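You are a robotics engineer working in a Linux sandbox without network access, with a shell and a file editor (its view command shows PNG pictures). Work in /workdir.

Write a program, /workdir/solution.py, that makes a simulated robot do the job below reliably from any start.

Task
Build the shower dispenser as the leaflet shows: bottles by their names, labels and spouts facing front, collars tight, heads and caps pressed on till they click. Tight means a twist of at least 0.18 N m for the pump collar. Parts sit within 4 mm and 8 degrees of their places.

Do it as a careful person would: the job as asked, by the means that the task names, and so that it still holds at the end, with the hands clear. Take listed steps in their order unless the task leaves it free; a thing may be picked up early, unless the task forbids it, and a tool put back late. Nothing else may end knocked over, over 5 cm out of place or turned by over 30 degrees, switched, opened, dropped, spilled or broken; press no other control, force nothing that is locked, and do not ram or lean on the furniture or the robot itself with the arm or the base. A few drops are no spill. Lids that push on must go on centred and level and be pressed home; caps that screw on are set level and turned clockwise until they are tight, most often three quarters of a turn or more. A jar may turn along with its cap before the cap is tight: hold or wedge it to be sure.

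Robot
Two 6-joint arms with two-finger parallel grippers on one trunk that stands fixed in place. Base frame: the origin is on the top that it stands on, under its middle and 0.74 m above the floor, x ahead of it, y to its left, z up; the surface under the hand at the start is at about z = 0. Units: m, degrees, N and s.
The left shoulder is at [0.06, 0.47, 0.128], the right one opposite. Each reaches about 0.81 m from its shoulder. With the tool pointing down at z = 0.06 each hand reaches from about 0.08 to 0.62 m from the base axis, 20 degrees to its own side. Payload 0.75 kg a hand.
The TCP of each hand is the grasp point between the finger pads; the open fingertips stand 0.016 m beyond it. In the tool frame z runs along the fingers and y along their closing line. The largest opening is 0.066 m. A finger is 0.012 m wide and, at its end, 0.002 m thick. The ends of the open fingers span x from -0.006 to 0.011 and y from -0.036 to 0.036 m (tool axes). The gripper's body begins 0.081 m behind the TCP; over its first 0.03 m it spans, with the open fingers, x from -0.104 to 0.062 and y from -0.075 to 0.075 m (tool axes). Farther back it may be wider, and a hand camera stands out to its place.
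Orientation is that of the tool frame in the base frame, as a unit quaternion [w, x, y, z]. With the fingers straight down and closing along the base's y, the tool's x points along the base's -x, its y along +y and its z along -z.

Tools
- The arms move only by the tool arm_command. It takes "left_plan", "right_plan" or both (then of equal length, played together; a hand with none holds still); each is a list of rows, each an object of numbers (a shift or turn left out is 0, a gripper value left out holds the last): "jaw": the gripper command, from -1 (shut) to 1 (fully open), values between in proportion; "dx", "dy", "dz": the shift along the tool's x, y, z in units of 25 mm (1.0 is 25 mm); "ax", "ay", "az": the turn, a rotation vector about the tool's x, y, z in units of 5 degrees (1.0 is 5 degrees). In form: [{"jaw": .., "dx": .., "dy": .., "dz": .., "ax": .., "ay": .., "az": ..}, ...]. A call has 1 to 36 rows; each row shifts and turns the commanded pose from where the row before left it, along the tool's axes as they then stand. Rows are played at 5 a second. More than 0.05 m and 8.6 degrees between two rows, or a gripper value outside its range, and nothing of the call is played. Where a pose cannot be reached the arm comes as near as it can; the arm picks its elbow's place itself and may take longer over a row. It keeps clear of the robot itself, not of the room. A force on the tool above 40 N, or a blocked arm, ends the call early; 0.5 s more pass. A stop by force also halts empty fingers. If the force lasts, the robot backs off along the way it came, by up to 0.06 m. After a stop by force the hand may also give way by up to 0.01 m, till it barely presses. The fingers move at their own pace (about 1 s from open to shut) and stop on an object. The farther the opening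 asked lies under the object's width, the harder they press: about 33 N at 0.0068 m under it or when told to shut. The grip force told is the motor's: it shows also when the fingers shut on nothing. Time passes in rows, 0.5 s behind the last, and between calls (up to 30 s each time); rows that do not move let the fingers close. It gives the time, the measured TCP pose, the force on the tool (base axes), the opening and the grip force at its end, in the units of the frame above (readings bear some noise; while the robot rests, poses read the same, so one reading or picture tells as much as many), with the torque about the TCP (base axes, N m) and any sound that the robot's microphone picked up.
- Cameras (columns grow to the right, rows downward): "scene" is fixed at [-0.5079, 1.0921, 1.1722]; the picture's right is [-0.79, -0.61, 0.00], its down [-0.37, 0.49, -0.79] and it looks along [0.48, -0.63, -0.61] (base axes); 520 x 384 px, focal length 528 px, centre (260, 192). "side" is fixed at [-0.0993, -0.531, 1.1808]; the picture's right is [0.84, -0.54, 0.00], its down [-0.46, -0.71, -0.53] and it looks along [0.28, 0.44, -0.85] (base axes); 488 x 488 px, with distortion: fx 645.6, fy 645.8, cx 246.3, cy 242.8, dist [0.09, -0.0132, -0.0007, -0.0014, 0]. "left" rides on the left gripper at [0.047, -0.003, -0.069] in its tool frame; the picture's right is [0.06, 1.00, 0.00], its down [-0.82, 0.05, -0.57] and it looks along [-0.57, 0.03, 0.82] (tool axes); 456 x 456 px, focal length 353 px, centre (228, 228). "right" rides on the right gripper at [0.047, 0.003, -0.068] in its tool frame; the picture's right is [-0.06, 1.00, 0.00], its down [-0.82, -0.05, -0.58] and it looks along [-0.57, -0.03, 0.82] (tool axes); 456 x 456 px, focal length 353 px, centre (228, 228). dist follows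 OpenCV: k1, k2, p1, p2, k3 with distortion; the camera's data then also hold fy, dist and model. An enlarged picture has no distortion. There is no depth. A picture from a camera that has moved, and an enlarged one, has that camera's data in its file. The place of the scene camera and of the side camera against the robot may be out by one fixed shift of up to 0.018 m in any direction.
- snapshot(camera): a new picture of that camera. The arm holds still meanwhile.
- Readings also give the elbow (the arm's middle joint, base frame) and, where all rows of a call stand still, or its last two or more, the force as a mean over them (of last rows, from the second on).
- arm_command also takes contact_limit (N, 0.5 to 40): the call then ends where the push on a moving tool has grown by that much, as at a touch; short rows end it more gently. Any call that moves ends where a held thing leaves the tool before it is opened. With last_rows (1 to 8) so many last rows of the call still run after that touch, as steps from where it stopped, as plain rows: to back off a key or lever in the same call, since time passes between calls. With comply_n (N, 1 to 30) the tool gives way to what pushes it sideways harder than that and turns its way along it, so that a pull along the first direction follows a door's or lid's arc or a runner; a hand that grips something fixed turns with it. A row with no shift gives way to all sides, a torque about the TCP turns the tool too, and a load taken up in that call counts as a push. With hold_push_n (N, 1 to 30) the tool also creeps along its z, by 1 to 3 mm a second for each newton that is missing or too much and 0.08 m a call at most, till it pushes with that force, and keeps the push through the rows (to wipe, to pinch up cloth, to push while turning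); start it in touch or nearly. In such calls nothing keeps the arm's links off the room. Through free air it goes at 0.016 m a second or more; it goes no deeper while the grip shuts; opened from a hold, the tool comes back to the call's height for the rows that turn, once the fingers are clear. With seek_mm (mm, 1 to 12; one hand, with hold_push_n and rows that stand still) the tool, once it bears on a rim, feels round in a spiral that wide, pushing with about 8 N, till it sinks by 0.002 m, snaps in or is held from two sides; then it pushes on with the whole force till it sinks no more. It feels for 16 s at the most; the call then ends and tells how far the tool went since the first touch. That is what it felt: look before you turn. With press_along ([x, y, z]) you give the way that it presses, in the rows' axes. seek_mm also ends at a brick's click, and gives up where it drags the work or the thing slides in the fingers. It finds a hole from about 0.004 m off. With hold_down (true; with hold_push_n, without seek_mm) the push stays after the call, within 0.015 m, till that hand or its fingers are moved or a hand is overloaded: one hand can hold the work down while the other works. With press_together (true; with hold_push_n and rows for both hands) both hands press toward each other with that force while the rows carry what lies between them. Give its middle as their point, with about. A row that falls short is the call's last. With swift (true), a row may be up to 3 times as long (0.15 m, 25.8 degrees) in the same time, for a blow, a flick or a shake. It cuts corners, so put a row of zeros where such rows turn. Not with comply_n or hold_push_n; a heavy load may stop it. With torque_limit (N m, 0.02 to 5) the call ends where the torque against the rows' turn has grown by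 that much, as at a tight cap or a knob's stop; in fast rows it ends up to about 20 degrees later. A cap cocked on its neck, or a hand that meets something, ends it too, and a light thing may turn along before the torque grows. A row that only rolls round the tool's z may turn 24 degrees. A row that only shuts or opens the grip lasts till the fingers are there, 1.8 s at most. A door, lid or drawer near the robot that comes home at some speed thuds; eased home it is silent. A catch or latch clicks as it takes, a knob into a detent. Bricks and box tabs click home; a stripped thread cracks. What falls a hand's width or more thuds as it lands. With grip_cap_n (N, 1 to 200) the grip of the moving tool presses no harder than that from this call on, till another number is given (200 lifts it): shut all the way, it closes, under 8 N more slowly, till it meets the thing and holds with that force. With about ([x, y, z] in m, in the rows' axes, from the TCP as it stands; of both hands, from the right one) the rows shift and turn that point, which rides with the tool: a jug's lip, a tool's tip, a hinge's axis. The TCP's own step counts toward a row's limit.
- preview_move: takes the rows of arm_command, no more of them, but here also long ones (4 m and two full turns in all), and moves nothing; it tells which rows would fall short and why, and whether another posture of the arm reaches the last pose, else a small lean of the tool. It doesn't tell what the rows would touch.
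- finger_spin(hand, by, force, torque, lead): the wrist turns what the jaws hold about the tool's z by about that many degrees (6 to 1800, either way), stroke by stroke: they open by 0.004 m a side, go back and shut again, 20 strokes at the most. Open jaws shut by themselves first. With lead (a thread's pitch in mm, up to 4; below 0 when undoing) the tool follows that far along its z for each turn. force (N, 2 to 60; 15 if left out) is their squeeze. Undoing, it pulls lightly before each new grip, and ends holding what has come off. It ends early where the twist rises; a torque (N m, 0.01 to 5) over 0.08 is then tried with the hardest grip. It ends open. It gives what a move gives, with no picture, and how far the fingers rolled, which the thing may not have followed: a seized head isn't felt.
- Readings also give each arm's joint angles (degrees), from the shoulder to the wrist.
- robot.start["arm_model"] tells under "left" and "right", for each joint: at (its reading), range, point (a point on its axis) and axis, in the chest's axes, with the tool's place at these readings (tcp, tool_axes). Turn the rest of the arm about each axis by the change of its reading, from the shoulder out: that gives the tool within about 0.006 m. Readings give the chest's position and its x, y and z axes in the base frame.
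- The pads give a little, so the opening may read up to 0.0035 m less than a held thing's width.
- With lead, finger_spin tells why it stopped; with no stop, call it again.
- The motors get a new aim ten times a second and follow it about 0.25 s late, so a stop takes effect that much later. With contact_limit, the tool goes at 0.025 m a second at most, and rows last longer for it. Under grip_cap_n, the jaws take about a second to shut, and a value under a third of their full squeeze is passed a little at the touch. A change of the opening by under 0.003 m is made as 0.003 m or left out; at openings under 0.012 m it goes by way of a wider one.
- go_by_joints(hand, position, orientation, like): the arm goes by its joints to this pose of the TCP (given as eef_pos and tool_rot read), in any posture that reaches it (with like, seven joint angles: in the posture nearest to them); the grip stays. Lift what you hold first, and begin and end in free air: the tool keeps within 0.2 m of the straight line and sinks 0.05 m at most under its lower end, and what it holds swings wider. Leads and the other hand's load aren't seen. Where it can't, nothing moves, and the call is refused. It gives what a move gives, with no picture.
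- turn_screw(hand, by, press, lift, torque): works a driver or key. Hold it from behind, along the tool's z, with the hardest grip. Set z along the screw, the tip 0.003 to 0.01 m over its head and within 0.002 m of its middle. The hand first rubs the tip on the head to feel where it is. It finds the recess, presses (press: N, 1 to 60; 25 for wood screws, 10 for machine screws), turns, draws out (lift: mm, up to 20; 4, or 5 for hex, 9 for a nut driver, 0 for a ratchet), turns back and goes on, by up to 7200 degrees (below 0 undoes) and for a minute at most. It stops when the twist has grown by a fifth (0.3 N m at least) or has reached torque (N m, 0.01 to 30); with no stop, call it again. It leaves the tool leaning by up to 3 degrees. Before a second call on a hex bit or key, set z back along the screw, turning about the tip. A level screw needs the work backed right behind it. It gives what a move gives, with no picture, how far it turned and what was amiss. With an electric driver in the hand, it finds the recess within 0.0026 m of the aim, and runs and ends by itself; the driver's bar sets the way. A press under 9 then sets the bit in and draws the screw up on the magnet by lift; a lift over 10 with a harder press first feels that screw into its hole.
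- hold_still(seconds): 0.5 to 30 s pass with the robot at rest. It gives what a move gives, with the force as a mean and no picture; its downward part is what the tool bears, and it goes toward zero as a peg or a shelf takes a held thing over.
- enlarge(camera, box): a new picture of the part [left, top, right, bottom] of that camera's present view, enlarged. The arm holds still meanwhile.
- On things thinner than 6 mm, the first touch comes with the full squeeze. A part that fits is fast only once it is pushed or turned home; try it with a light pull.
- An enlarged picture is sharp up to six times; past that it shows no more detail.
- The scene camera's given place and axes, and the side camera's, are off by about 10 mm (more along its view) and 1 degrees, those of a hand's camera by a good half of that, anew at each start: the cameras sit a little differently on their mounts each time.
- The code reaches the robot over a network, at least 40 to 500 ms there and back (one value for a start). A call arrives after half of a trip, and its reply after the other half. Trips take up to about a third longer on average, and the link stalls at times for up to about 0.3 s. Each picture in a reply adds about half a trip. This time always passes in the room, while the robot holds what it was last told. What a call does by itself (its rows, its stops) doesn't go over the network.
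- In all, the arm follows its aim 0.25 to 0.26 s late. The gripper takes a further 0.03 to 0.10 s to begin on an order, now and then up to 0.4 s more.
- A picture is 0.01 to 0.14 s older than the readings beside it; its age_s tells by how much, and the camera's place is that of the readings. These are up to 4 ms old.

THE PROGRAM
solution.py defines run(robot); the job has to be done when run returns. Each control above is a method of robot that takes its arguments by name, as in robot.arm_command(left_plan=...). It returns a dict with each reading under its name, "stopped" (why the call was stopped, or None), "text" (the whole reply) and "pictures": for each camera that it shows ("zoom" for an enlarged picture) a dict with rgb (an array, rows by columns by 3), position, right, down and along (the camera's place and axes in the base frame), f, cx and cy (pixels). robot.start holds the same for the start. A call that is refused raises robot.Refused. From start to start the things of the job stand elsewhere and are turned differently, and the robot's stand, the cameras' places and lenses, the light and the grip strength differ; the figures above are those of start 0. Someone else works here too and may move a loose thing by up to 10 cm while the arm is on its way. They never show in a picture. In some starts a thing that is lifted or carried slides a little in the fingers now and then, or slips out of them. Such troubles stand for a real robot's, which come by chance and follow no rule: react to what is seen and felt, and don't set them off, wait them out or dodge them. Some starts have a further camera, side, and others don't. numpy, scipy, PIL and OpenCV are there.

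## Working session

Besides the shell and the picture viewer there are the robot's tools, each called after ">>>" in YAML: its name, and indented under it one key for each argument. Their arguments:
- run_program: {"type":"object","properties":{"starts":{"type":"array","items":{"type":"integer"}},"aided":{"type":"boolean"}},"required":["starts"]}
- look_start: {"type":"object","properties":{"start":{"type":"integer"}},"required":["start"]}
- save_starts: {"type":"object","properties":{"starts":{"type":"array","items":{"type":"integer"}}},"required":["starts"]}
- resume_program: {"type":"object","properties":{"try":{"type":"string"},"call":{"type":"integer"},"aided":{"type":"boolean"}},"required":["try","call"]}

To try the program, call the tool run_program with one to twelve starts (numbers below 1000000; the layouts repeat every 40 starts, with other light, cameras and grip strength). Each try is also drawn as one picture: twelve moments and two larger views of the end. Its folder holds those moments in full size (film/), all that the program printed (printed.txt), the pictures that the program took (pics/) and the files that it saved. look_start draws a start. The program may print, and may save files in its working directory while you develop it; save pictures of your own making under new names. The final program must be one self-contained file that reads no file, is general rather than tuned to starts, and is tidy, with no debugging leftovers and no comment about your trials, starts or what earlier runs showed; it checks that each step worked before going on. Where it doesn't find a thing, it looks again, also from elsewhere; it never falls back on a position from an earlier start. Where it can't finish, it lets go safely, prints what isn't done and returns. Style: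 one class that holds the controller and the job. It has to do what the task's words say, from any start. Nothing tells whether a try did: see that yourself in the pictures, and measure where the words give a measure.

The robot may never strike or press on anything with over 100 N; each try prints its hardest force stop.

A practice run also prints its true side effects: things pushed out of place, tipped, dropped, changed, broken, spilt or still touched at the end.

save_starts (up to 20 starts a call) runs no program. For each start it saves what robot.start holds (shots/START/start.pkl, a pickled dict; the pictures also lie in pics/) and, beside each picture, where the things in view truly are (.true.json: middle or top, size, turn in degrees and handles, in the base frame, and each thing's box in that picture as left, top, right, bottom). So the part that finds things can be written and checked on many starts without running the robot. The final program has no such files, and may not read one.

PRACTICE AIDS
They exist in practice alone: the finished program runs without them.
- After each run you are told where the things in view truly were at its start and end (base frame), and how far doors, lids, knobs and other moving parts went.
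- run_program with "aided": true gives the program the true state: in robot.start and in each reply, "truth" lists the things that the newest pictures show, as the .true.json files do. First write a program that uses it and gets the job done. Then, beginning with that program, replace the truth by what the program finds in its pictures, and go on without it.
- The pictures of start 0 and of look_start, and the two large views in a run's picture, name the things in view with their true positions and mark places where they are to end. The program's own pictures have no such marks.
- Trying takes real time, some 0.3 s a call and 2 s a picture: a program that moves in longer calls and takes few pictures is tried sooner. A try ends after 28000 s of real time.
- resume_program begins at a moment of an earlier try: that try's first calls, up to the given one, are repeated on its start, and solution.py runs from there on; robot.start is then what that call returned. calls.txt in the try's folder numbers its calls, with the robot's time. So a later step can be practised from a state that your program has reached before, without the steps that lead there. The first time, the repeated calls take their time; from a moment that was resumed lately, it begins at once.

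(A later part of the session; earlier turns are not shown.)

```bash
cd /workdir && cat src/00_head.py src/10_geometry.py src/20_shapes.py src/22_parts.py src/24_kinds.py
```

```text
"""Builds the shower dispenser with two arms and their hand cameras."""
import itertools
import math
from types import SimpleNamespace as Record

import cv2
import numpy as np
from numpy.linalg import inv, norm, solve
from scipy.spatial.transform import Rotation


# ---------------------------------------------------------------- geometry

ORIGIN = np.eye(4)


def turn(axis, degrees):
    """Pose that turns about the x (0), y (1) or z (2) axis."""
    c, s = math.cos(math.radians(degrees)), math.sin(math.radians(degrees))
    i, j = (axis + 1) % 3, (axis + 2) % 3
    pose = np.eye(4)
    pose[i, i], pose[i, j], pose[j, i], pose[j, j] = c, -s, s, c
    return pose


def at(x=0.0, y=0.0, z=0.0, yaw=0.0):
    pose = turn(2, yaw)
    pose[:3, 3] = x, y, z
    return pose


def frame(rotation, position):
    pose = np.eye(4)
    pose[:3, :3], pose[:3, 3] = rotation[:3, :3], position
    return pose


def inverse(pose):
    return frame(pose[:3, :3].T, -pose[:3, :3].T @ pose[:3, 3])


def apply(pose, points):
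    return np.asarray(points) @ pose[:3, :3].T + pose[:3, 3]


def twist(x):
    """Pose from a shift and a rotation vector."""
    return frame(cv2.Rodrigues(np.asarray(x[3:], float))[0], x[:3])


def untwist(pose):
    return np.concatenate([pose[:3, 3], Rotation.from_matrix(pose[:3, :3]).as_rotvec()])


def bearing(vector):
    return math.degrees(math.atan2(vector[1], vector[0]))


def wrap(degrees):
    return (degrees + 180) % 360 - 180


def tilt(pose):
    return math.degrees(math.acos(np.clip(pose[2, 2], -1, 1)))


def apart(a, b):
    """Level distance between two poses."""
    return norm(a[:2, 3] - b[:2, 3])


def hand_pose(position, heading, lean=0.0, toward=None):
    """Fingers down, the camera looking along heading, the fingers leant toward a bearing."""
    toward = heading if toward is None else toward
    return at(*position, toward) @ turn(1, -lean) @ turn(2, heading - toward) @ turn(1, 180)


# -------------------------------------------------------------- kinematics

UPPER_ARM, FOREARM, HAND, CRANK = 0.30585, 0.3, 0.1997, 11.227
LOWEST = np.array([-150, -85, 32, -130, 14, -168])
HIGHEST = np.array([150, 66, 170, 130, 122, 168])

# What an arm's readings leave out: joint offsets, sag of shoulder, elbow and wrist, the shift
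# of its stand, the shift and turn of its camera, the slant of its stand and the skew of its elbow.
OFFSETS, SAG, STAND, MOUNT = slice(0, 6), slice(6, 9), slice(9, 12), slice(12, 18)
SLANT_X, SLANT_Y, SKEW = 18, 19, 20
ERROR_SPREAD = np.array([5, 1.5, 1.5, 3, 3, 3, 0.5, 0.5, 0.5, 0.05, 0.05, 0.01,
                         0.006, 0.006, 0.012, 0.012, 0.012, 0.012, 0.3, 0.3, 0.3])


def elbow_pose(q):
    return turn(2, q[0]) @ turn(1, q[1] + CRANK) @ at(z=UPPER_ARM)


def forward(q, skew=0.0):
    """Pose of the tool, seen from the shoulder, at these joint angles."""
    fore = elbow_pose(q) @ turn(0, skew) @ turn(1, q[2] - CRANK) @ at(z=FOREARM, yaw=q[3])
    return fore @ turn(1, q[4]) @ at(z=HAND, yaw=q[5])


def backward(pose):
    """Joint angles for a tool pose seen from the shoulder; out of reach, the arm is straight."""
    wrist = pose[:3, 3] - HAND * pose[:3, 2]
    span = min(norm(wrist), UPPER_ARM + FOREARM - 1e-6)
    bend = math.acos((span**2 - UPPER_ARM**2 - FOREARM**2) / (2 * UPPER_ARM * FOREARM))
    rise = math.acos((span**2 + UPPER_ARM**2 - FOREARM**2) / (2 * UPPER_ARM * span))
    waist = bearing(wrist)
    shoulder = math.degrees(math.atan2(math.hypot(*wrist[:2]), wrist[2]) - rise) - CRANK
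    elbow = math.degrees(bend) + CRANK
    rest = (turn(2, waist) @ turn(1, shoulder + elbow))[:3, :3].T @ pose[:3, :3]
    return np.array([waist, shoulder, elbow, bearing(rest[:, 2]), tilt(rest),
                     bearing([-rest[2, 0], rest[2, 1]])])


def joint_errors(q, error):
    upper, fore, hand = np.sin(np.radians([q[1] + CRANK, q[1] + q[2], q[1] + q[2] + q[4]]))
    sag = error[SAG] * [upper + 0.6 * fore, fore + 0.2 * hand, hand]
    return error[OFFSETS] + [0, sag[0], sag[1], 0, sag[2], 0]


def stand_pose(arm, error):
    return at(*(arm.shoulder + error[STAND])) @ turn(0, error[SLANT_X]) @ turn(1, error[SLANT_Y])


def tool_pose(arm, q, error=None):
    """Where the tool truly is when the motors read q."""
    error = arm.error if error is None else error
    return stand_pose(arm, error) @ forward(q + joint_errors(q, error), error[SKEW])


def camera_mount(arm, error=None):
    return arm.mount @ twist((arm.error if error is None else error)[MOUNT])


def motor_angles(arm, pose):
    """What the motors read when the tool is truly at this pose."""
    q = backward(inverse(stand_pose(arm, arm.error)) @ pose)
    q = q - wrap(backward(forward(q, arm.error[SKEW])) - q)
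    return q - joint_errors(q - arm.error[OFFSETS], arm.error)


def within_reach(q, slack=0):
    return bool((q > LOWEST - slack).all() and (q < HIGHEST + slack).all())


def read_pose(reading, name):
    w, x, y, z = reading[name + "_tool_rot"]
    return frame(Rotation.from_quat([x, y, z, w]).as_matrix(), reading[name + "_eef_pos"])


def jacobian(arm, q, point):
    """Shift (m) and turn (rad) of a point of the tool, in the room, per degree of each joint."""
    here = tool_pose(arm, q) @ at(*point)
    steps = [untwist(inverse(here) @ tool_pose(arm, q + 0.01 * e) @ at(*point)) for e in np.eye(6)]
    return np.kron(np.eye(2), here[:3, :3]) @ np.array(steps).T / 0.01


def calibrate(arm, base):
    """Fit the arm's errors to its camera's sightings of the base and of its own fingers."""
    def misfit(error):
        mount = camera_mount(arm, error)
        rows = []
        for q, seen, weight in arm.sightings:
            camera = mount if q is None else inverse(base) @ tool_pose(arm, q, error) @ mount
            rows.append(weight @ untwist(camera @ seen))
        return np.array(rows)

    for _ in range(4):
        now = misfit(arm.error)
        trust = 1 / np.sqrt(1 + (now**2).sum(1, keepdims=True) / 25)
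        slope = np.array([((misfit(arm.error + 1e-4 * step) - now) * trust).ravel() / 1e-4
                          for step in np.diag(ERROR_SPREAD)]).T
        pull = slope.T @ (now * trust).ravel() + arm.error / ERROR_SPREAD
        arm.error = arm.error - ERROR_SPREAD * solve(slope.T @ slope + np.eye(len(pull)), pull)
    return norm(misfit(arm.error), axis=1)


# ------------------------------------------------------------------ shapes
# A shape has solids (boxes and rods), which hide and obstruct, and edges to look for in
# pictures: rows of a point, its tangent and a sign. With sign 1 the side left of the
# tangent (the inside of a loop seen from above) is the brighter, with -1 the darker.


def line(a, b, count, sign=0):
    a, b = np.array(a, float), np.array(b, float)
    points = a + (b - a) * (np.arange(count)[:, None] + 0.5) / count
    return np.hstack([points, np.tile([*(b - a) / norm(b - a), sign], (count, 1))])


def rectangle(x0, x1, y0, y1, z, along_x, along_y, sign=0):
    corners = [(x0, y0, z), (x1, y0, z), (x1, y1, z), (x0, y1, z), (x0, y0, z)]
    return np.vstack([line(corners[i], corners[i + 1], along_y if i % 2 else along_x, sign)
                      for i in range(4)])


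def ring(x, y, z, radius, count, sign=0):
    angle = np.arange(count) * 2 * np.pi / count
    c, s, one = np.cos(angle), np.sin(angle), np.ones(count)
    return np.c_[x + radius * c, y + radius * s, z * one, -s, c, 0 * one, sign * one]


def box(x0, x1, y0, y1, z0, z1):
    return np.array([[x0, y0, z0], [x1, y1, z1]])


def rod(a, b, radius, count=0, sign=0):
    """A cylinder from a to b, with so many points on either side of its outline."""
    return np.array(a, float), np.array(b, float), radius, count, sign


def shape(edges=(), boxes=(), rods=()):
    girths = [radius * np.sqrt(1 - ((b - a) / norm(b - a)) ** 2) for a, b, radius, _, _ in rods]
    corners = np.vstack([*boxes, *[end + side * girth for part, girth in zip(rods, girths)
                                   for end in part[:2] for side in (1, -1)], *[e[:, :3] for e in edges]])
    return Record(edges=np.vstack([np.zeros((0, 7)), *edges]), boxes=list(boxes), rods=list(rods),
                  bounds=np.array([corners.min(0), corners.max(0)]))


def joined(members):
    """One shape from shapes and the places that they are shifted to."""
    return shape([form.edges + np.r_[shift, np.zeros(4)] for form, shift in members],
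                 [solid + shift for form, shift in members for solid in form.boxes],
                 [(a + shift, b + shift, *rest) for form, shift in members for a, b, *rest in form.rods])


def detail(form, centre, radius):
    """The same solids, with only the edges near a point."""
    return shape([form.edges[norm(form.edges[:, :3] - centre, axis=1) < radius]], form.boxes,
                 [(a, b, girth, count * (norm((a + b) / 2 - centre) < radius), sign)
                  for a, b, girth, count, sign in form.rods])


def outline(form, eye):
    """All edges of a shape as seen from eye, hidden or not."""
    edges = [form.edges]
    for a, b, radius, count, sign in form.rods:
        if count:
            axis = (b - a) / norm(b - a)
            toward = eye - a - axis * ((eye - a) @ axis)
            near = min(radius / norm(toward), 1)
            toward /= norm(toward)
            aside = math.sqrt(1 - near**2) * np.cross(axis, toward)
            right, left = radius * (near * toward + aside), radius * (near * toward - aside)
            edges += [line(a + right, b + right, count, sign), line(b + left, a + left, count, sign)]
    return np.vstack(edges)


def hidden(form, eye, points, margin):
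    """Which points the shape, grown by margin, hides from eye."""
    rays = points - eye + 1e-10
    result = np.zeros(len(points), bool)
    for low, high in form.boxes:
        t0, t1 = (low - margin - eye) / rays, (high + margin - eye) / rays
        result |= np.minimum(t0, t1).max(1).clip(0) < np.maximum(t0, t1).min(1).clip(None, 1)
    for a, b, radius, _, _ in form.rods:
        axis = (b - a) / norm(b - a)
        rise, height = rays @ axis, (eye - a) @ axis
        across, offset = rays - rise[:, None] * axis, eye - a - height * axis
        square, dot = (across**2).sum(1), across @ offset
        root = np.sqrt((dot**2 - square * (offset @ offset - (radius + margin) ** 2)).clip(0))
        t0, t1 = (-margin - height) / rise, (norm(b - a) + margin - height) / rise
        enter = np.maximum((-dot - root) / square, np.minimum(t0, t1)).clip(0)
        result |= enter < np.minimum((root - dot) / square, np.maximum(t0, t1)).clip(None, 1)
    return result


def distance(form, points):
    """How far each point lies outside the shape's solids."""
    result = np.full(len(points), np.inf)
    beyond = [np.maximum(low - points, points - high) for low, high in form.boxes]
    for a, b, radius, _, _ in form.rods:
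        axis, offset = (b - a) / norm(b - a), points - (a + b) / 2
        height = offset @ axis
        across = norm(offset - height[:, None] * axis, axis=1)
        beyond.append(np.stack([across - radius, abs(height) - norm(b - a) / 2], 1))
    for gaps in beyond:
        result = np.minimum(result, norm(gaps.clip(0), axis=1) + gaps.max(1).clip(None, 0))
    return result


# The base's frame lies on the table under the middle pocket, x to the back, y to the left.
DECK, KERB, RIM, SHOULDER, PIN = 0.021, 0.027, 0.034, 0.11, 0.1286
PITCH, POST, TROUGH = 0.072, 0.113, -0.056
BASE = shape(
    [rectangle(-0.0777, 0.0376, -0.1247, 0.1247, DECK, 20, 40),
     *[line((0.0376, y, 0.003), (-0.0777, y, 0.003), 10) for y in (-0.1247, 0.1247)],
     rectangle(-0.074, -0.038, -0.1, 0.1, KERB, 4, 16, 1),
     *[rectangle(-0.028, 0.028, y - 0.028, y + 0.028, RIM, 8, 8, 1) for y in (-PITCH, 0, PITCH)],
     *[ring(0, y, z, r, 10) for y in (-POST, POST) for z, r in ((SHOULDER, 0.0058), (PIN, 0.0034))]],
    [box(-0.0777, 0.0376, -0.1247, 0.1247, 0.003, DECK), box(-0.074, -0.038, -0.1, 0.1, DECK, KERB),
     *[box(-0.028, 0.028, y - 0.028, y + 0.028, DECK, RIM) for y in (-PITCH, 0, PITCH)]],
    [*[rod((0, y, DECK), (0, y, SHOULDER), 0.0058, 16) for y in (-POST, POST)],
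     *[rod((0, y, SHOULDER), (0, y, PIN), 0.0034, 6) for y in (-POST, POST)]])

# Corners of a finger (tool x, outward from its pad, tool z): at its tip and at its root.
FINGER_TIP = np.array([[-0.0011, -0.0001, 0.0163], [0.0085, -0.0001, 0.0163],
                       [0.0085, 0.002, 0.0163], [-0.0011, 0.002, 0.0163]])
FINGER_ROOT = np.array([[-0.0183, 0.0047, -0.03], [0.0177, 0.0047, -0.03],
                        [0.0177, 0.0225, -0.03], [-0.0183, 0.0225, -0.03]])


def finger_corners(opening, side):
    return [(corners + [0, opening / 2, 0]) * [1, side, 1] for corners in (FINGER_TIP, FINGER_ROOT)]


def finger_shape(opening):
    edges = []
    for side in (1, -1):
        tip, root = finger_corners(opening, side)
        for a, b, count in ((root[2], tip[2], 30), (tip[1], tip[0], 10), (tip[0], root[0], 30)):
            edges.append(line(a, b, count, -side))
    return shape(edges)


# Parts stand upright in their frames, turned as they are to end: labels and spouts toward -x.


def rounded_square(half, corner, z):
    flat = half - corner
    quarter = np.vstack([line((half, -flat, z), (half, flat, z), 7), ring(flat, flat, z, corner, 16)[1:4]])
    return np.vstack([np.c_[apply(side, quarter[:, :3]), apply(side, quarter[:, 3:6]), quarter[:, 6]]
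                      for side in SIDES])


SIDES = [turn(2, yaw) for yaw in (0, 90, 180, 270)]
BOTTLE = shape(
    [rounded_square(0.0229, 0.009, 0.0007), rounded_square(0.02, 0.008, 0.088),
     ring(0, 0, 0.112, 0.0097, 24), ring(0, 0, 0.112, 0.011, 16)],
    [box(-x, x, -y, y, 0.003, top) for half, top in ((0.023, 0.0823), (0.0195, 0.0879))
     for x, y in ((half, 0.014), (0.014, half))],
    [rod((0, 0, 0.088), (0, 0, 0.112), 0.0109), rod((0, 0, 0.098), (0, 0, 0.108), 0.012, 6),
     *[rod(*apply(side, [(0.014, 0.014, 0.003), (0.014, 0.014, 0.0823)]), 0.009, 14) for side in SIDES],
     *[rod(*apply(side, [(0.021, -0.013, 0.082), (0.021, 0.013, 0.082)]), 0.002, 10) for side in SIDES]])
GRID = shape([rectangle(-0.013, 0.013, -0.095, 0.095, z, 10, 30, 1) for z in (0.0005, 0.0135)]
             + [rectangle(-0.009, 0.009, y - 0.001, y + 0.001, 0.014, 1, 1, -1)
                for y in np.arange(-0.084, 0.085, 0.008)],
             [box(-0.013, 0.013, -0.095, 0.095, 0.0005, 0.0135)])
BAR = shape([rectangle(-0.02, 0.02, -0.124, 0.124, 0.008, 8, 50)]
            + [ring(0, y, 0.008, 0.0135, 24) for y in (-PITCH, 0, PITCH)]
            + [ring(0, y, 0.008, 0.0042, 10) for y in (-POST, POST)],
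            [box(-0.02, 0.02, -0.124, 0.124, 0, 0.008)])
CAP = shape([ring(0, 0, 0, 0.00886, 20), ring(0, 0, 0.014, 0.00886, 20), ring(0, 0, 0.016, 0.0069, 16)],
            rods=[rod((0, 0, 0), (0, 0, 0.014), 0.00886, 4), rod((0, 0, 0.014), (0, 0, 0.016), 0.0069)])
FLANGE = 0.097
PUMP = shape([ring(0, 0, 0.099, 0.0115, 36, -1), ring(0, 0, 0.116, 0.0056, 10),
              ring(0, 0, 0.117, 0.003, 8), ring(0, 0, 0.126, 0.003, 10)],
             rods=[rod((0, 0, 0), (0, 0, 0.069), 0.002, 12), rod((0, 0, 0.069), (0, 0, FLANGE), 0.007, 10),
                   rod((0, 0, FLANGE), (0, 0, 0.099), 0.0115), rod((0, 0, 0.099), (0, 0, 0.116), 0.0056, 6, -1),
                   rod((0, 0, 0.117), (0, 0, 0.126), 0.003, 5)])
COLLAR = shape([ring(0, 0, 0.016, 0.015, 24), ring(0, 0, 0.016, 0.0067, 24)],
               rods=[rod((0, 0, 0), (0, 0, 0.016), 0.016)])
SPOUT = box(-0.0394, -0.01, -0.0033, 0.0033, 0.0119, 0.0165)
HEAD = shape([ring(0, 0, 0, 0.0103, 20, -1), ring(0, 0, 0.018, 0.009, 20),
              *[line((-0.0395, -0.0025, z), (-0.0395, 0.0025, z), 3) for z in (0.0118, 0.0166)]], [SPOUT],
             [rod((0, 0, 0), (0, 0, 0.015), 0.0103, 4, -1), rod((0, 0, 0.015), (0, 0, 0.018), 0.0089),
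              *[rod((-0.0385, y, z), (-0.011, y, z), 0.0014, 10)
                for y in (-0.0024, 0.0024) for z in (0.0128, 0.0156)]])
RACK_TOP = 0.108
RACK = shape([rectangle(-0.04, 0.04, -0.085, 0.085, z, 8, 16) for z in (0, 0.006)]
             + [rectangle(-0.025, 0.025, -0.085, 0.085, RACK_TOP, 8, 24)]
             + [line((x, y, 0.006), (x, y, RACK_TOP), 10) for x in (-0.025, 0.025) for y in (-0.085, 0.085)],
             [box(-0.04, 0.04, -0.085, 0.085, 0, 0.006), box(-0.025, 0.025, -0.085, 0.085, 0.006, RACK_TOP)])
LEAFLET = shape([line((0, -0.21, 0), (0, 0.21, 0), 40),
                 *[line((0, y, 0), (0, y, 0.297), 30) for y in (-0.21, 0.21)]],
                [box(0, 0.02, -0.21, 0.21, 0, 0.3)])
MAST = shape(rods=[rod((0, 0, 0), (0, 0, 0.052), 0.048), rod((0, 0, 0.052), (0, 0, 0.125), 0.04),
                   rod((-0.012, 0, 0.125), (-0.16, 0, 0.57), 0.02)])
ARM_FOOT = shape(boxes=[box(-0.2, 0, -0.1, 0.1, 0, 0.07)], rods=[rod((0, 0, 0), (0, 0, 0.02), 0.105),
                                                                rod((0, 0, 0), (0, 0, 0.15), 0.075)])


def kind(name, form, colour, period, seats=(), **handling):
    """A kind of thing, with the turn that leaves it the same and its seats on the base.

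    width: how wide it is where it is gripped; tip: how high the fingertips then stand on it;
    headings: the ways it can be gripped. Heights over its seat: lift, to which it is carried;
    entry, at which it may first touch; rest, at which it waits to be pressed or screwed home.
    play: by about how many degrees it may be seen to have turned there.
    """
    usual = dict(headings=range(0, 360, min(period, 180)), yaws=(0, period), lift=0.045, rest=0.0,
                 stances=[ORIGIN], clicks=False, play=5 * (period > 90))
    return Record(name=name, form=form, colour=colour, period=period, seats=seats, **{**usual, **handling})


def make_part(kind, pose, rack=None, hole=None):
    """A thing on the table. It is lost while its place is unknown, vouched for once a search has
    found it where it was thought to be, and done once it is fixed in its seat; till then it
    may stand proud of that."""
    return Record(kind=kind, pose=pose, lost=pose is None, vouched=False, seat=None, proud=kind.rest,
                  done=False, rack=rack, home=rack, hole=hole, in_hand=None, tried=[])


FLOOR, NECK = 0.022, 0.134
POCKETS = (PITCH, 0, -PITCH)
DRIP_GRID = kind("drip grid", GRID, "pale", 180, [at(TROUGH, 0, FLOOR)], width=0.026, tip=0.0075, entry=0.006)
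SHAMPOO, CONDITIONER, SHOWER_GEL = BOTTLES = [
    kind(name + " bottle", BOTTLE, colour, 360, [at(0, y, FLOOR)], yaws=(0, 90),
         width=0.046, tip=0.06, lift=0.125, entry=0.013)
    for name, colour, y in zip(("shampoo", "conditioner", "shower gel"), ("amber", "pale", "teal"), POCKETS)]
LOCK_BAR = kind("lock bar", BAR, "pale", 180, [at(z=0.111)], width=0.04, tip=0.0015, entry=0.023)
LOCK_CAP = kind("lock cap", CAP, "red", 15, [at(0, y, 0.119) for y in (POST, -POST)],
                width=0.018, tip=0.003, entry=0.01, rest=0.001, clicks=True)
SOAP_PUMP = kind("pump", PUMP, None, 15, [at(0, y, NECK - FLANGE) for y in POCKETS],
                 width=0.012, tip=0.1015, lift=0.112, entry=FLANGE)
PUMP_COLLAR = kind("pump collar", COLLAR, "pale", 15, [at(0, y, 0.123) for y in POCKETS],
                   width=0.032, tip=0.003, lift=0.06, entry=0.034, rest=0.009)
PUMP_HEAD = kind("pump head", HEAD, "black", 360, [at(0, y, 0.153) for y in POCKETS],
                 headings=[heading for heading in range(0, 360, 15) if abs(heading % 180 - 90) <= 30],
                 width=0.021, tip=0.002, entry=0.01, rest=0.005, clicks=True, play=25)
PUMP_RACK = kind("pump rack", RACK, "amber", 180)
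RACK_HOLES = [at(0, y, RACK_TOP - FLANGE) for y in (-0.05, 0, 0.05)]
LEAFLET_STAND = kind("leaflet", LEAFLET, "pale", 360, yaws=(-45, 45), stances=[turn(1, 28)])
STEPS = [DRIP_GRID, *BOTTLES[::-1], LOCK_BAR, LOCK_CAP, SOAP_PUMP, PUMP_COLLAR, PUMP_HEAD]
```

```bash
cd /workdir && cat src/30_vision.py src/32_search.py
```

```text
# ------------------------------------------------------------------ vision

TABLE_COLOUR = np.array([125, 155, 178], np.float32)


def camera_frame(picture):
    u, _, v = np.linalg.svd(np.c_[picture["right"], picture["down"], picture["along"]])
    return frame(u @ v, picture["position"])


def make_view(arm, picture, opening):
    """A hand camera's picture, with the motor angles and finger opening that go with it."""
    smooth = cv2.GaussianBlur(np.asarray(picture["rgb"], np.float32), (0, 0), 0.7)
    q = backward(at(*-arm.shoulder) @ camera_frame(picture) @ inverse(arm.mount))
    return place_view(Record(arm=arm, q=q, opening=opening, rgb=smooth, tone=np.log(smooth + 40),
                             f=picture["f"], centre=np.array([picture["cx"], picture["cy"]]) - 0.5,
                             colours=None))


def place_view(view):
    """Bring the view's pose, and the part of it that the fingers leave free, up to date."""
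    mount = camera_mount(view.arm)
    view.pose = tool_pose(view.arm, view.q) @ mount
    view.free = np.ones(view.rgb.shape[:2], np.uint8)
    for side in (1, -1):
        tip, root = finger_corners(view.opening, side)
        corners = pixels(view, apply(inverse(mount), np.vstack([tip, tip + 1.3 * (root - tip)])))
        cv2.fillConvexPoly(view.free, cv2.convexHull(corners.round().astype(np.int32)), 0)
    view.free = cv2.erode(view.free, np.ones((9, 9), np.uint8), borderValue=0)
    return view


def pixels(view, points):
    """Picture coordinates of points given in the camera's frame."""
    return points[..., :2] / np.maximum(points[..., 2:], 1e-3) * view.f + view.centre


def sample(image, where, method=cv2.INTER_LINEAR):
    where = where.astype(np.float32)
    return cv2.remap(image, where[..., 0], where[..., 1], method)


def visible_edges(view, form, pose, others=()):
    """Edge points of a shape that the view shows, with their pixels, normals and signs."""
    relative = inverse(view.pose) @ pose
    eye = inverse(relative)[:3, 3]
    edges = outline(form, eye)
    points = edges[:, :3]
    where = pixels(view, apply(relative, points))
    tangent = pixels(view, apply(relative, points + 1e-4 * edges[:, 3:6])) - where
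    normal = tangent[:, ::-1] * [1, -1] / (norm(tangent, axis=1, keepdims=True) + 1e-12)
    keep = (sample(view.free, where[None], cv2.INTER_NEAREST)[0] > 0)
    keep &= ~hidden(form, eye, points, -0.0001)
    for other, place in others:
        into = inverse(place) @ pose
        keep &= ~hidden(other, apply(into, eye), apply(into, points), 0.0005)
    return Record(index=np.flatnonzero(keep), points=points[keep], where=where[keep],
                  normal=normal[keep], sign=edges[keep, 6])


def nearest_edges(view, edges, reach):
    """For each edge point, how far along its normal the picture has an edge, and how clear a one."""
    steps = np.arange(-reach - 1, reach + 1.01, 0.5)
    across = edges.where[:, None] + edges.normal[:, None] * steps[:, None]
    along = edges.normal[:, None, ::-1] * [1, -1]
    profile = sum(sample(view.tone, across + k * along, cv2.INTER_CUBIC) for k in (-1.5, 0, 1.5)) / 3
    change = profile[:, 2:] - profile[:, :-2]
    inside = ((across > 3) & (across < np.array(view.free.shape[::-1]) - 4)).all(2)[:, 1:-1]
    strength = norm(change, axis=2) * (change.sum(2) * edges.sign[:, None] >= 0) * inside
    before, here, after = strength[:, :-2], strength[:, 1:-1], strength[:, 2:]
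    score = (here >= before) * (here > after) * here * np.exp(-0.5 * (steps[2:-2] / reach) ** 2)
    best = np.arange(len(score)), score.argmax(1)
    shift = 0.25 * (before - after)[best] / np.minimum((before - 2 * here + after)[best], -1e-6)
    found = score[best] > 0
    return (steps[2:-2][best[1]] + shift) * found, np.minimum(here[best] / 0.08, 1) * found


def fit(views, form, pose, spread, reaches=(6, 4, 3, 2, 2), others=(), prior=None, pivot=ORIGIN):
    """Move a shape until its edges lie on those in the views.

    spread is how far it may leave its prior pose along (m) and about (degrees) the axes of pivot,
    a frame fixed to it. The result's quality is the share of its visible edge points that were found.
    """
    prior = pose if prior is None else prior
    lever = np.array([untwist(inverse(pivot) @ twist(1e-6 * step) @ pivot) for step in np.eye(6)]) / 1e-6
    stiffness = lever / (np.r_[spread[:3], np.radians(spread[3:])] + 1e-6) ** 2 @ lever.T
    result = Record(pose=pose, quality=0.0, count=0, information=np.zeros((6, 6)))
    for reach in reaches:
        rows = [np.zeros((0, 8))]
        for view in views:
            edges = visible_edges(view, form, pose, others)
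            if len(edges.points):
                relative = inverse(view.pose) @ pose
                seen = apply(relative, edges.points)
                depth = -(edges.normal * seen[:, :2]).sum(1) / seen[:, 2]
                shift = np.c_[edges.normal, depth] * view.f / seen[:, 2:] @ relative[:3, :3]
                rows.append(np.column_stack([shift, np.cross(edges.points, shift),
                                             *nearest_edges(view, edges, reach)]))
        rows = np.vstack(rows)
        if len(rows) < 8:
            return result
        slope, gap, clear = rows[:, :6], rows[:, 6], rows[:, 7]
        away, step = untwist(inverse(prior) @ pose), np.zeros(6)
        for scale in (1, 0.6, 0.4, 0.3, 0.3):
            weighted = slope.T * clear / (1 + ((gap - slope @ step) / (scale * reach)) ** 2) ** 2
            step = solve(weighted @ slope + stiffness, weighted @ gap - stiffness @ away)
        pose = pose @ twist(step)
        result = Record(pose=pose, quality=np.mean(clear * (abs(gap - slope @ step) < 0.4 * reach)),
                        count=len(rows), information=weighted @ slope)
    return result


def edge_maps(view):
    """How much of an edge the picture has at each pixel, for twelve directions."""
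    gx = cv2.Sobel(view.tone, cv2.CV_32F, 1, 0, scale=1 / 8)
    gy = cv2.Sobel(view.tone, cv2.CV_32F, 0, 1, scale=1 / 8)
    xx, xy, yy = (gx * gx).sum(2), (gx * gy).sum(2), (gy * gy).sum(2)
    direction = 0.5 * np.arctan2(2 * xy, xx - yy)
    strength = (xx + yy) / (xx + yy + 0.06**2) * view.free
    return [cv2.GaussianBlur(strength * (np.cos(direction - k * np.pi / 12) ** 12 - 0.25), (0, 0), 1.5)
            for k in range(12)]


def peaks(score, window):
    """Rows and columns of a map's local maxima, the highest first."""
    places = np.argwhere(score >= cv2.dilate(score, np.ones((window, window), np.uint8)))
    return places[np.argsort(-score[tuple(places.T)])]


def slide(view, form, poses, axes, reach, others=()):
    """Shift each pose along two axes to where its edges match the view; the best come first."""
    maps, scored = np.array(edge_maps(view)), []
    for pose in poses:
        edges = visible_edges(view, form, pose, others)
        if len(edges.points) >= 8:
            layers = (np.arctan2(*edges.normal.T[::-1]) * 12 / np.pi).round().astype(int) % 12
            seen = apply(inverse(view.pose) @ pose, edges.points).astype(np.float32)
            count = int(np.clip(1.4 * reach * view.f / np.median(seen[:, 2]), 3, 45))
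            shifts = np.dstack(np.meshgrid(*[np.linspace(-reach, reach, count)] * 2)) @ axes
            where = pixels(view, seen + np.float32(shifts @ view.pose[:3, :3])[:, :, None])
            where = where.round().astype(int).clip(0, np.array(view.free.shape[::-1]) - 1)
            score = maps[layers, where[..., 1], where[..., 0]].sum(2)
            scored += [(score[i, j], at(*shifts[i, j]) @ pose) for i, j in peaks(score, 5)[:4]]
    return [pose for _, pose in sorted(scored, key=lambda item: -item[0])]


def best_fit(view, form, starts, prior, spread, others=(), pivot=ORIGIN):
    depth = norm(apply(prior, form.bounds.mean(0)) - view.pose[:3, 3])
    fine = max(2, round(0.0008 * view.f / depth))
    fits = [fit([view], form, start, spread, (2 * fine, 2 * fine, fine + 1, fine, fine), others, prior, pivot)
            for start in [prior] + starts[:4]]
    return max(fits, key=lambda found: (found.quality + 0.03 * (found is fits[0])) * found.count**0.5)


def refit(view, form, pose, spread, others=()):
    """Fit a shape that stands near a pose, from the best starts that spread allows."""
    step = math.degrees(0.003 / abs(form.bounds[:, :2]).max())
    turns, rises = int(2 * spread[5] / step), int(2.1 * spread[2] / 0.003)
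    poses = [pose @ at(z=0.003 * i, yaw=step * k)
             for i in range(-rises, rises + 1) for k in range(-turns, turns + 1)]
    return best_fit(view, form, slide(view, form, poses, np.eye(3)[:2], 3 * spread[0], others),
                    pose, spread, others)


def table_colour(view):
    """The colour of the bare table in a view; it tells the view's light."""
    colours = view.rgb[::4, ::4][view.free[::4, ::4] > 0] + 1
    red, green, blue = colours.T
    bluish = colours[(blue > 1.1 * red) & (green > 1.04 * red) & (blue > 0.98 * green) & (green > 50)]
    return np.median(bluish, 0) if len(bluish) > 600 else TABLE_COLOUR


def sighting(q, view, found, slack=0.0003):
    """A fitted pose in the camera's frame, with its weight."""
    spread = 4 * inv(found.information + np.diag([1e2] * 3 + [1.0] * 3))
    spread += np.diag(np.repeat([slack, 4 * slack], 3) ** 2)
    return q, inverse(view.pose) @ found.pose, np.linalg.cholesky(inv(spread)).T


def sight_fingers(arm, views):
    """Find the camera's place on the hand from the fingers, which stay sharp in the mean picture."""
    mean = np.mean([view.rgb for view in views], 0)
    view = Record(tone=np.log(mean + 200) * 3, free=np.pad(np.ones_like(views[0].free)[8:, 8:], 4),
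                  f=views[0].f, centre=views[0].centre, pose=arm.mount)
    form = finger_shape(views[0].opening)
    found = max((fit([view], form, at(*arm.mount[:3, 2] * farther), (0.01,) * 3 + (0.3,) * 3,
                     (50, 30, 15, 8, 4, 3), prior=np.eye(4))
                 for farther in np.arange(-0.03, 0.031, 0.01)), key=lambda f: f.quality * f.count)
    return sighting(None, view, found, 0.0005)


def sight_base(view, guess, rough):
    """Fit the base freely in one view."""
    starts = [guess]
    if rough:
        toward = (guess[:3, 3] - view.pose[:3, 3]) / norm(guess[:3, 3] - view.pose[:3, 3])
        starts = slide(view, BASE, [at(*toward * nearer) @ guess @ turn(2, yaw)
                                    for yaw in np.arange(-6, 7, 2)
                                    for nearer in np.arange(-0.03, 0.031, 0.01)],
                       view.pose[:3, :2].T, 0.024)[:6]
    return max((fit([view], BASE, start, (0.03,) * 3 + (6,) * 3, (6, 6, 4, 4, 3, 2, 2))
                for start in starts or [guess]), key=lambda found: found.quality)


def spot_base(views):
    """Where the dark grey base is, roughly, and the view that shows it best."""
    xs, ys = np.arange(0.1, 0.45, 0.004), np.arange(-0.35, 0.35, 0.004)
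    grid = np.stack([*np.meshgrid(xs, ys, indexing="ij"), np.full((len(xs), len(ys)), 0.02)], -1)
    best = []
    for view in views:
        tone = np.log((view.rgb + 5) / (table_colour(view) + 5))
        warmth = tone[..., 0] - tone[..., 2]
        grey = ((warmth > 0.17) & (warmth < 0.8) & (tone[..., 1] < -0.3)).astype(np.float32)
        above = sample((grey - 0.5) * view.free, pixels(view, apply(inverse(view.pose), grid)))
        score = cv2.blur(above, (62, 29)) - 0.78 * cv2.blur(above, (72, 39))
        x, y, _ = grid[np.unravel_index(score.argmax(), score.shape)]
        best.append((score.max(), at(x + 0.02, y), view))
    return max(best, key=lambda item: item[0])[1:]



# --------------------------------------------------------------- searching

TABLE = np.array([[-0.15, -0.58], [0.66, 0.7]])
CELL = 0.0025


def filled(mask, growth=1):
    """A mask without holes; a patch is made convex if it grows less than so many times by that."""
    mask = cv2.morphologyEx(mask.astype(np.uint8), cv2.MORPH_OPEN, np.ones((2, 2), np.uint8))
    for patch in cv2.findContours(mask, cv2.RETR_EXTERNAL, cv2.CHAIN_APPROX_SIMPLE)[0]:
        hull = cv2.convexHull(patch)
        cv2.fillPoly(mask, [hull if cv2.contourArea(hull) < growth * cv2.contourArea(patch) else patch], 1)
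    return mask


def colour_mask(view, colour):
    if view.colours is None:
        red, green, blue = np.moveaxis(np.log((view.rgb + 5) / (table_colour(view) + 5)), 2, 0)
        view.colours = {
            "pale": filled((red - blue > 0.18) & (red - blue < 0.8) & (green > -0.35)),
            "amber": filled((green - blue > 0.45) & (red - green > 0.25) & (red > -0.7), 2),
            "teal": filled(red - green < -0.4, 2),
            "red": (red - green > 0.55) & (green - blue < 0.8 * (red - green)),
            "black": (green < -0.6) & (abs(red - green) < 0.6) & (green - blue < 0.45)}
    return np.float32(view.colours[colour] * view.free)


def plane(xs, ys, z):
    return np.float32(np.dstack([*np.meshgrid(xs, ys, indexing="ij"), np.full((len(xs), len(ys)), z)]))


def evidence(views, colour, points):
    """For each point of a map, the share of the views in which it has a colour."""
    coloured, seen = 0, 0.1
    for view in views:
        local = apply(np.float32(inverse(view.pose)), points)
        where, weight = pixels(view, local), 0.1 / (local**2).sum(-1)
        coloured += weight * sample(colour_mask(view, colour), where)
        seen += weight * sample(np.float32(view.free), where)
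    return coloured / seen


def spot(views, kind, stance, region):
    """Poses in a region at which a thing would match the colours seen, the likeliest first."""
    xs, ys = (np.arange(low, high, CELL) for low, high in region.T)
    corners = apply(stance, list(itertools.product(*kind.form.bounds.T)))
    top, radius = corners[:, 2].max(), norm(corners[:, :2], axis=1).max() + 0.012
    span = CELL * np.arange(-int(radius / CELL), int(radius / CELL) + 1)
    turns = [turn(2, yaw) @ stance for yaw in np.arange(*kind.yaws, math.degrees(0.008 / radius))]
    levels = [0.8 * top] if top < 0.03 else [0.005, 0.7 * top] if top < 0.2 else [0.002]
    scores = np.zeros((len(turns), len(xs), len(ys)), np.float32)
    for z in levels:
        above = evidence(views, kind.colour, plane(xs, ys, z))
        for score, pose in zip(scores, turns):
            gap = distance(kind.form, apply(inverse(pose), plane(span, span, z)).reshape(-1, 3))
            inside, around = gap < 0.0005, (gap > 0.002) & (gap < 0.012)
            pattern = inside / max(inside.sum(), 1) - around / around.sum()
            score += cv2.filter2D(above, -1, pattern.reshape(len(span), -1) / len(levels),
                                  borderType=cv2.BORDER_CONSTANT)
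    best = scores.max(0)
    return [at(xs[i], ys[j]) @ turns[scores[:, i, j].argmax()]
            for i, j in peaks(best, 11)[:40] if best[i, j] > 0.15]


def filling(form, step=0.004):
    """Points spread through a shape's solids."""
    step = max(step, np.prod(np.ptp(form.bounds, axis=0)) ** (1 / 3) / 10)
    points = np.array(list(itertools.product(*[np.arange(low + step / 2, high, step)
                                               for low, high in form.bounds.T])))
    return points[distance(form, points) < 0]


def best_views(views, form, pose, others, count):
    """The views that show most of a shape, and largest."""
    def worth(view):
        shown = len(visible_edges(view, form, pose, others).points)
        return shown**2 / norm(view.pose[:3, 3] - pose[:3, 3])
    return sorted(views, key=worth, reverse=True)[:count]


def contrast(view, kind, pose, others):
    """By how much a thing's colour is commoner within its silhouette than around it."""
    corners = apply(inverse(view.pose) @ pose, list(itertools.product(*kind.form.bounds.T)))
    depth, where = corners[:, 2].mean(), pixels(view, corners)
    rim = 0.008 * view.f / max(depth, 0.02)
    window = np.clip([where.min(0) - rim, where.max(0) + rim], 0, view.free.shape[::-1])
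    where = np.dstack(np.meshgrid(*np.linspace(*window, 50).T))
    rays = np.c_[((where - view.centre) / view.f).reshape(-1, 2), np.ones(2500)]

    def hits(form, place, length, margin):
        into = inverse(place) @ view.pose
        return hidden(form, into[:3, 3], apply(into, rays * length), margin)

    free = sample(view.free, where, cv2.INTER_NEAREST).ravel() > 0
    whole = hits(kind.form, pose, 2, -0.0005)
    inside, around = whole & free, hits(kind.form, pose, 2, 0.007) & ~hits(kind.form, pose, 2, 0.002) & free
    for form, place in others:
        inside &= ~hits(form, place, 0.9 * depth, 0)
        around &= ~hits(form, place, 2, 0.002)
    coloured = sample(colour_mask(view, kind.colour), where).ravel()
    return (coloured @ inside / max(inside.sum(), 0.3 * whole.sum(), 1)
            - (coloured @ around + 2) / (around.sum() + 8))


def overhang(view, kind, pose, others):
    """How far the colour of a long part lies along its length from where a pose has it."""
    (_, low, _), (half, high, top) = kind.form.bounds
    if high - low < 0.1:
        return 0.0
    shifts, ys = np.arange(-0.11, 0.11, 0.002), np.arange(low - 0.11, high + 0.11, 0.002)
    eye, points = view.pose[:3, 3], apply(pose, plane([-0.8 * half, 0.8 * half], ys, top).reshape(-1, 3))
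    where = pixels(view, apply(inverse(view.pose), points))[None]
    votes = ((2 * sample(colour_mask(view, kind.colour), where) - 1) * sample(view.free, where))[0]
    for form, place in others:
        votes *= ~hidden(form, apply(inverse(place), eye), apply(inverse(place), 2 * points - eye), 0.003)
    votes = votes.reshape(2, -1).mean(0)
    return max(shifts, key=lambda shift: votes[(ys > low + shift) & (ys < high + shift)].sum() - 50 * abs(shift))


def examine(view, kind, pose, others, slack=0.003):
    """Fit a thing that lies near a pose, and tell from edges and colour how sure it is."""
    swing = min(slack / abs(kind.form.bounds[:, :2]).max(), 0.15) * (kind.period > 90)
    spread = (slack, slack, 0.0012, 0.3, 0.3, math.degrees(swing))
    found = refit(view, kind.form, pose, spread, others)
    if abs(shift := overhang(view, kind, found.pose, others)) > 0.005:
        found = refit(view, kind.form, found.pose @ at(y=shift), (0.001, 0.001, *spread[2:]), others)
    found.cover = contrast(view, kind, found.pose, others) if kind.colour else found.quality + 0.25
    found.sure = max(found.cover, 0) * min(found.quality + 0.4, 1)
    return found


def in_fingers(view, kind, tool, in_hand):
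    """Fit a held part, which may have slid down between the pads or swung about them; a head may
    also have rolled."""
    def swung(angles):
        drops = np.arange(0, min(kind.form.bounds[1, 2] - kind.tip, 0.03), 0.012)
        return [at(z=-drop) @ tool @ at(*PADS) @ turn(1, angle) @ at(*-PADS) @ in_hand
                for angle in angles for drop in drops]

    def fitted(start, swing):
        spread = (0.001, 0.0007, 0.001, 0.3, swing, 1)
        return best_fit(view, kind.form, [], start, spread, pivot=inverse(start) @ tool @ at(*PADS))

    best = fitted(tool @ in_hand, 0.7)
    rolled = [tool @ in_hand @ turn(2, yaw) for yaw in range(-30, 31, 3) if kind is PUMP_HEAD]
    for poses in (rolled + swung(range(-24, 25, 4)), swung(range(-96, 97, 6))):
        moved = [fitted(start, 3) for start in slide(view, kind.form, poses, tool[:3, [0, 2]].T, 0.009)[:6]]
        best = max([best] + moved, key=lambda found: found.quality + 0.13 * (found is best))
        if best.quality > 0.55:
            break
    return best


def room_around(form, pose, others):
    points = apply(pose, filling(form))
    return clearances(others, [np.c_[points, np.zeros(len(points))]])[0]


def find(views, kind, others, count=1, region=TABLE):
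    """The poses of up to so many things of a kind, where no other known thing stands."""
    found = []
    for stance in kind.stances:
        places = (pose for pose in spot(views, kind, stance, region)
                  if room_around(kind.form, pose, others) > -0.002)
        for pose in itertools.islice(places, count + 5):
            if sum(match.sure > 0.8 for match in found) < count:
                found.append(max((examine(view, kind, pose, others)
                                  for view in best_views(views, kind.form, pose, others, 2)),
                                 key=lambda match: match.sure))
    poses = []
    for match in sorted(found, key=lambda match: -match.sure):
        if match.sure > 0.55 and room_around(kind.form, match.pose, [(kind.form, p) for p in poses]) > 0:
            poses.append(match.pose)
    return poses[:count]


def lettering(view, pose, others):
    """How strongly a bottle's front shows the three lines of a label, and how well the view sees it."""
    heights = np.linspace(0.024, 0.067, 30)
    patch = apply(pose, plane(heights, np.linspace(-0.008, 0.008, 9), -0.0232)[..., ::-1])
    eye, where = view.pose[:3, 3], pixels(view, apply(inverse(view.pose), patch))
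    sight = eye - patch.mean((0, 1))
    facing = -pose[:3, 0] @ sight / norm(sight)
    if facing < 0.17 or not sample(view.free, where, cv2.INTER_NEAREST).all() or any(
            hidden(form, apply(inverse(place), eye), apply(inverse(place), patch.reshape(-1, 3)), 0.004).any()
            for form, place in others):
        return 0.0, 0.0
    profile = np.log(sample(view.rgb, where).mean((1, 2)) + 5)
    profile -= np.polyval(np.polyfit(heights, profile, 3), heights)
    return 2 * abs(np.mean(profile * np.exp(2j * np.pi * heights / 0.0148))), facing / norm(sight) ** 2


def label_marks(views, pose, others):
    """For each side of a bottle, 1 or more if it bears the label, near -1 if blank and 0 if unseen."""
    marks = []
    for side in SIDES:
        strength, worth = np.transpose([lettering(view, pose @ side, others) for view in views])
        weights = worth.clip(0, 6) ** 2 * ((worth > 2) | (worth > 1.2) & (strength > 0.024))
        marks.append(np.average(strength, weights=weights) / 0.016 - 1 if weights.any() else 0)
    return np.array(marks)
```

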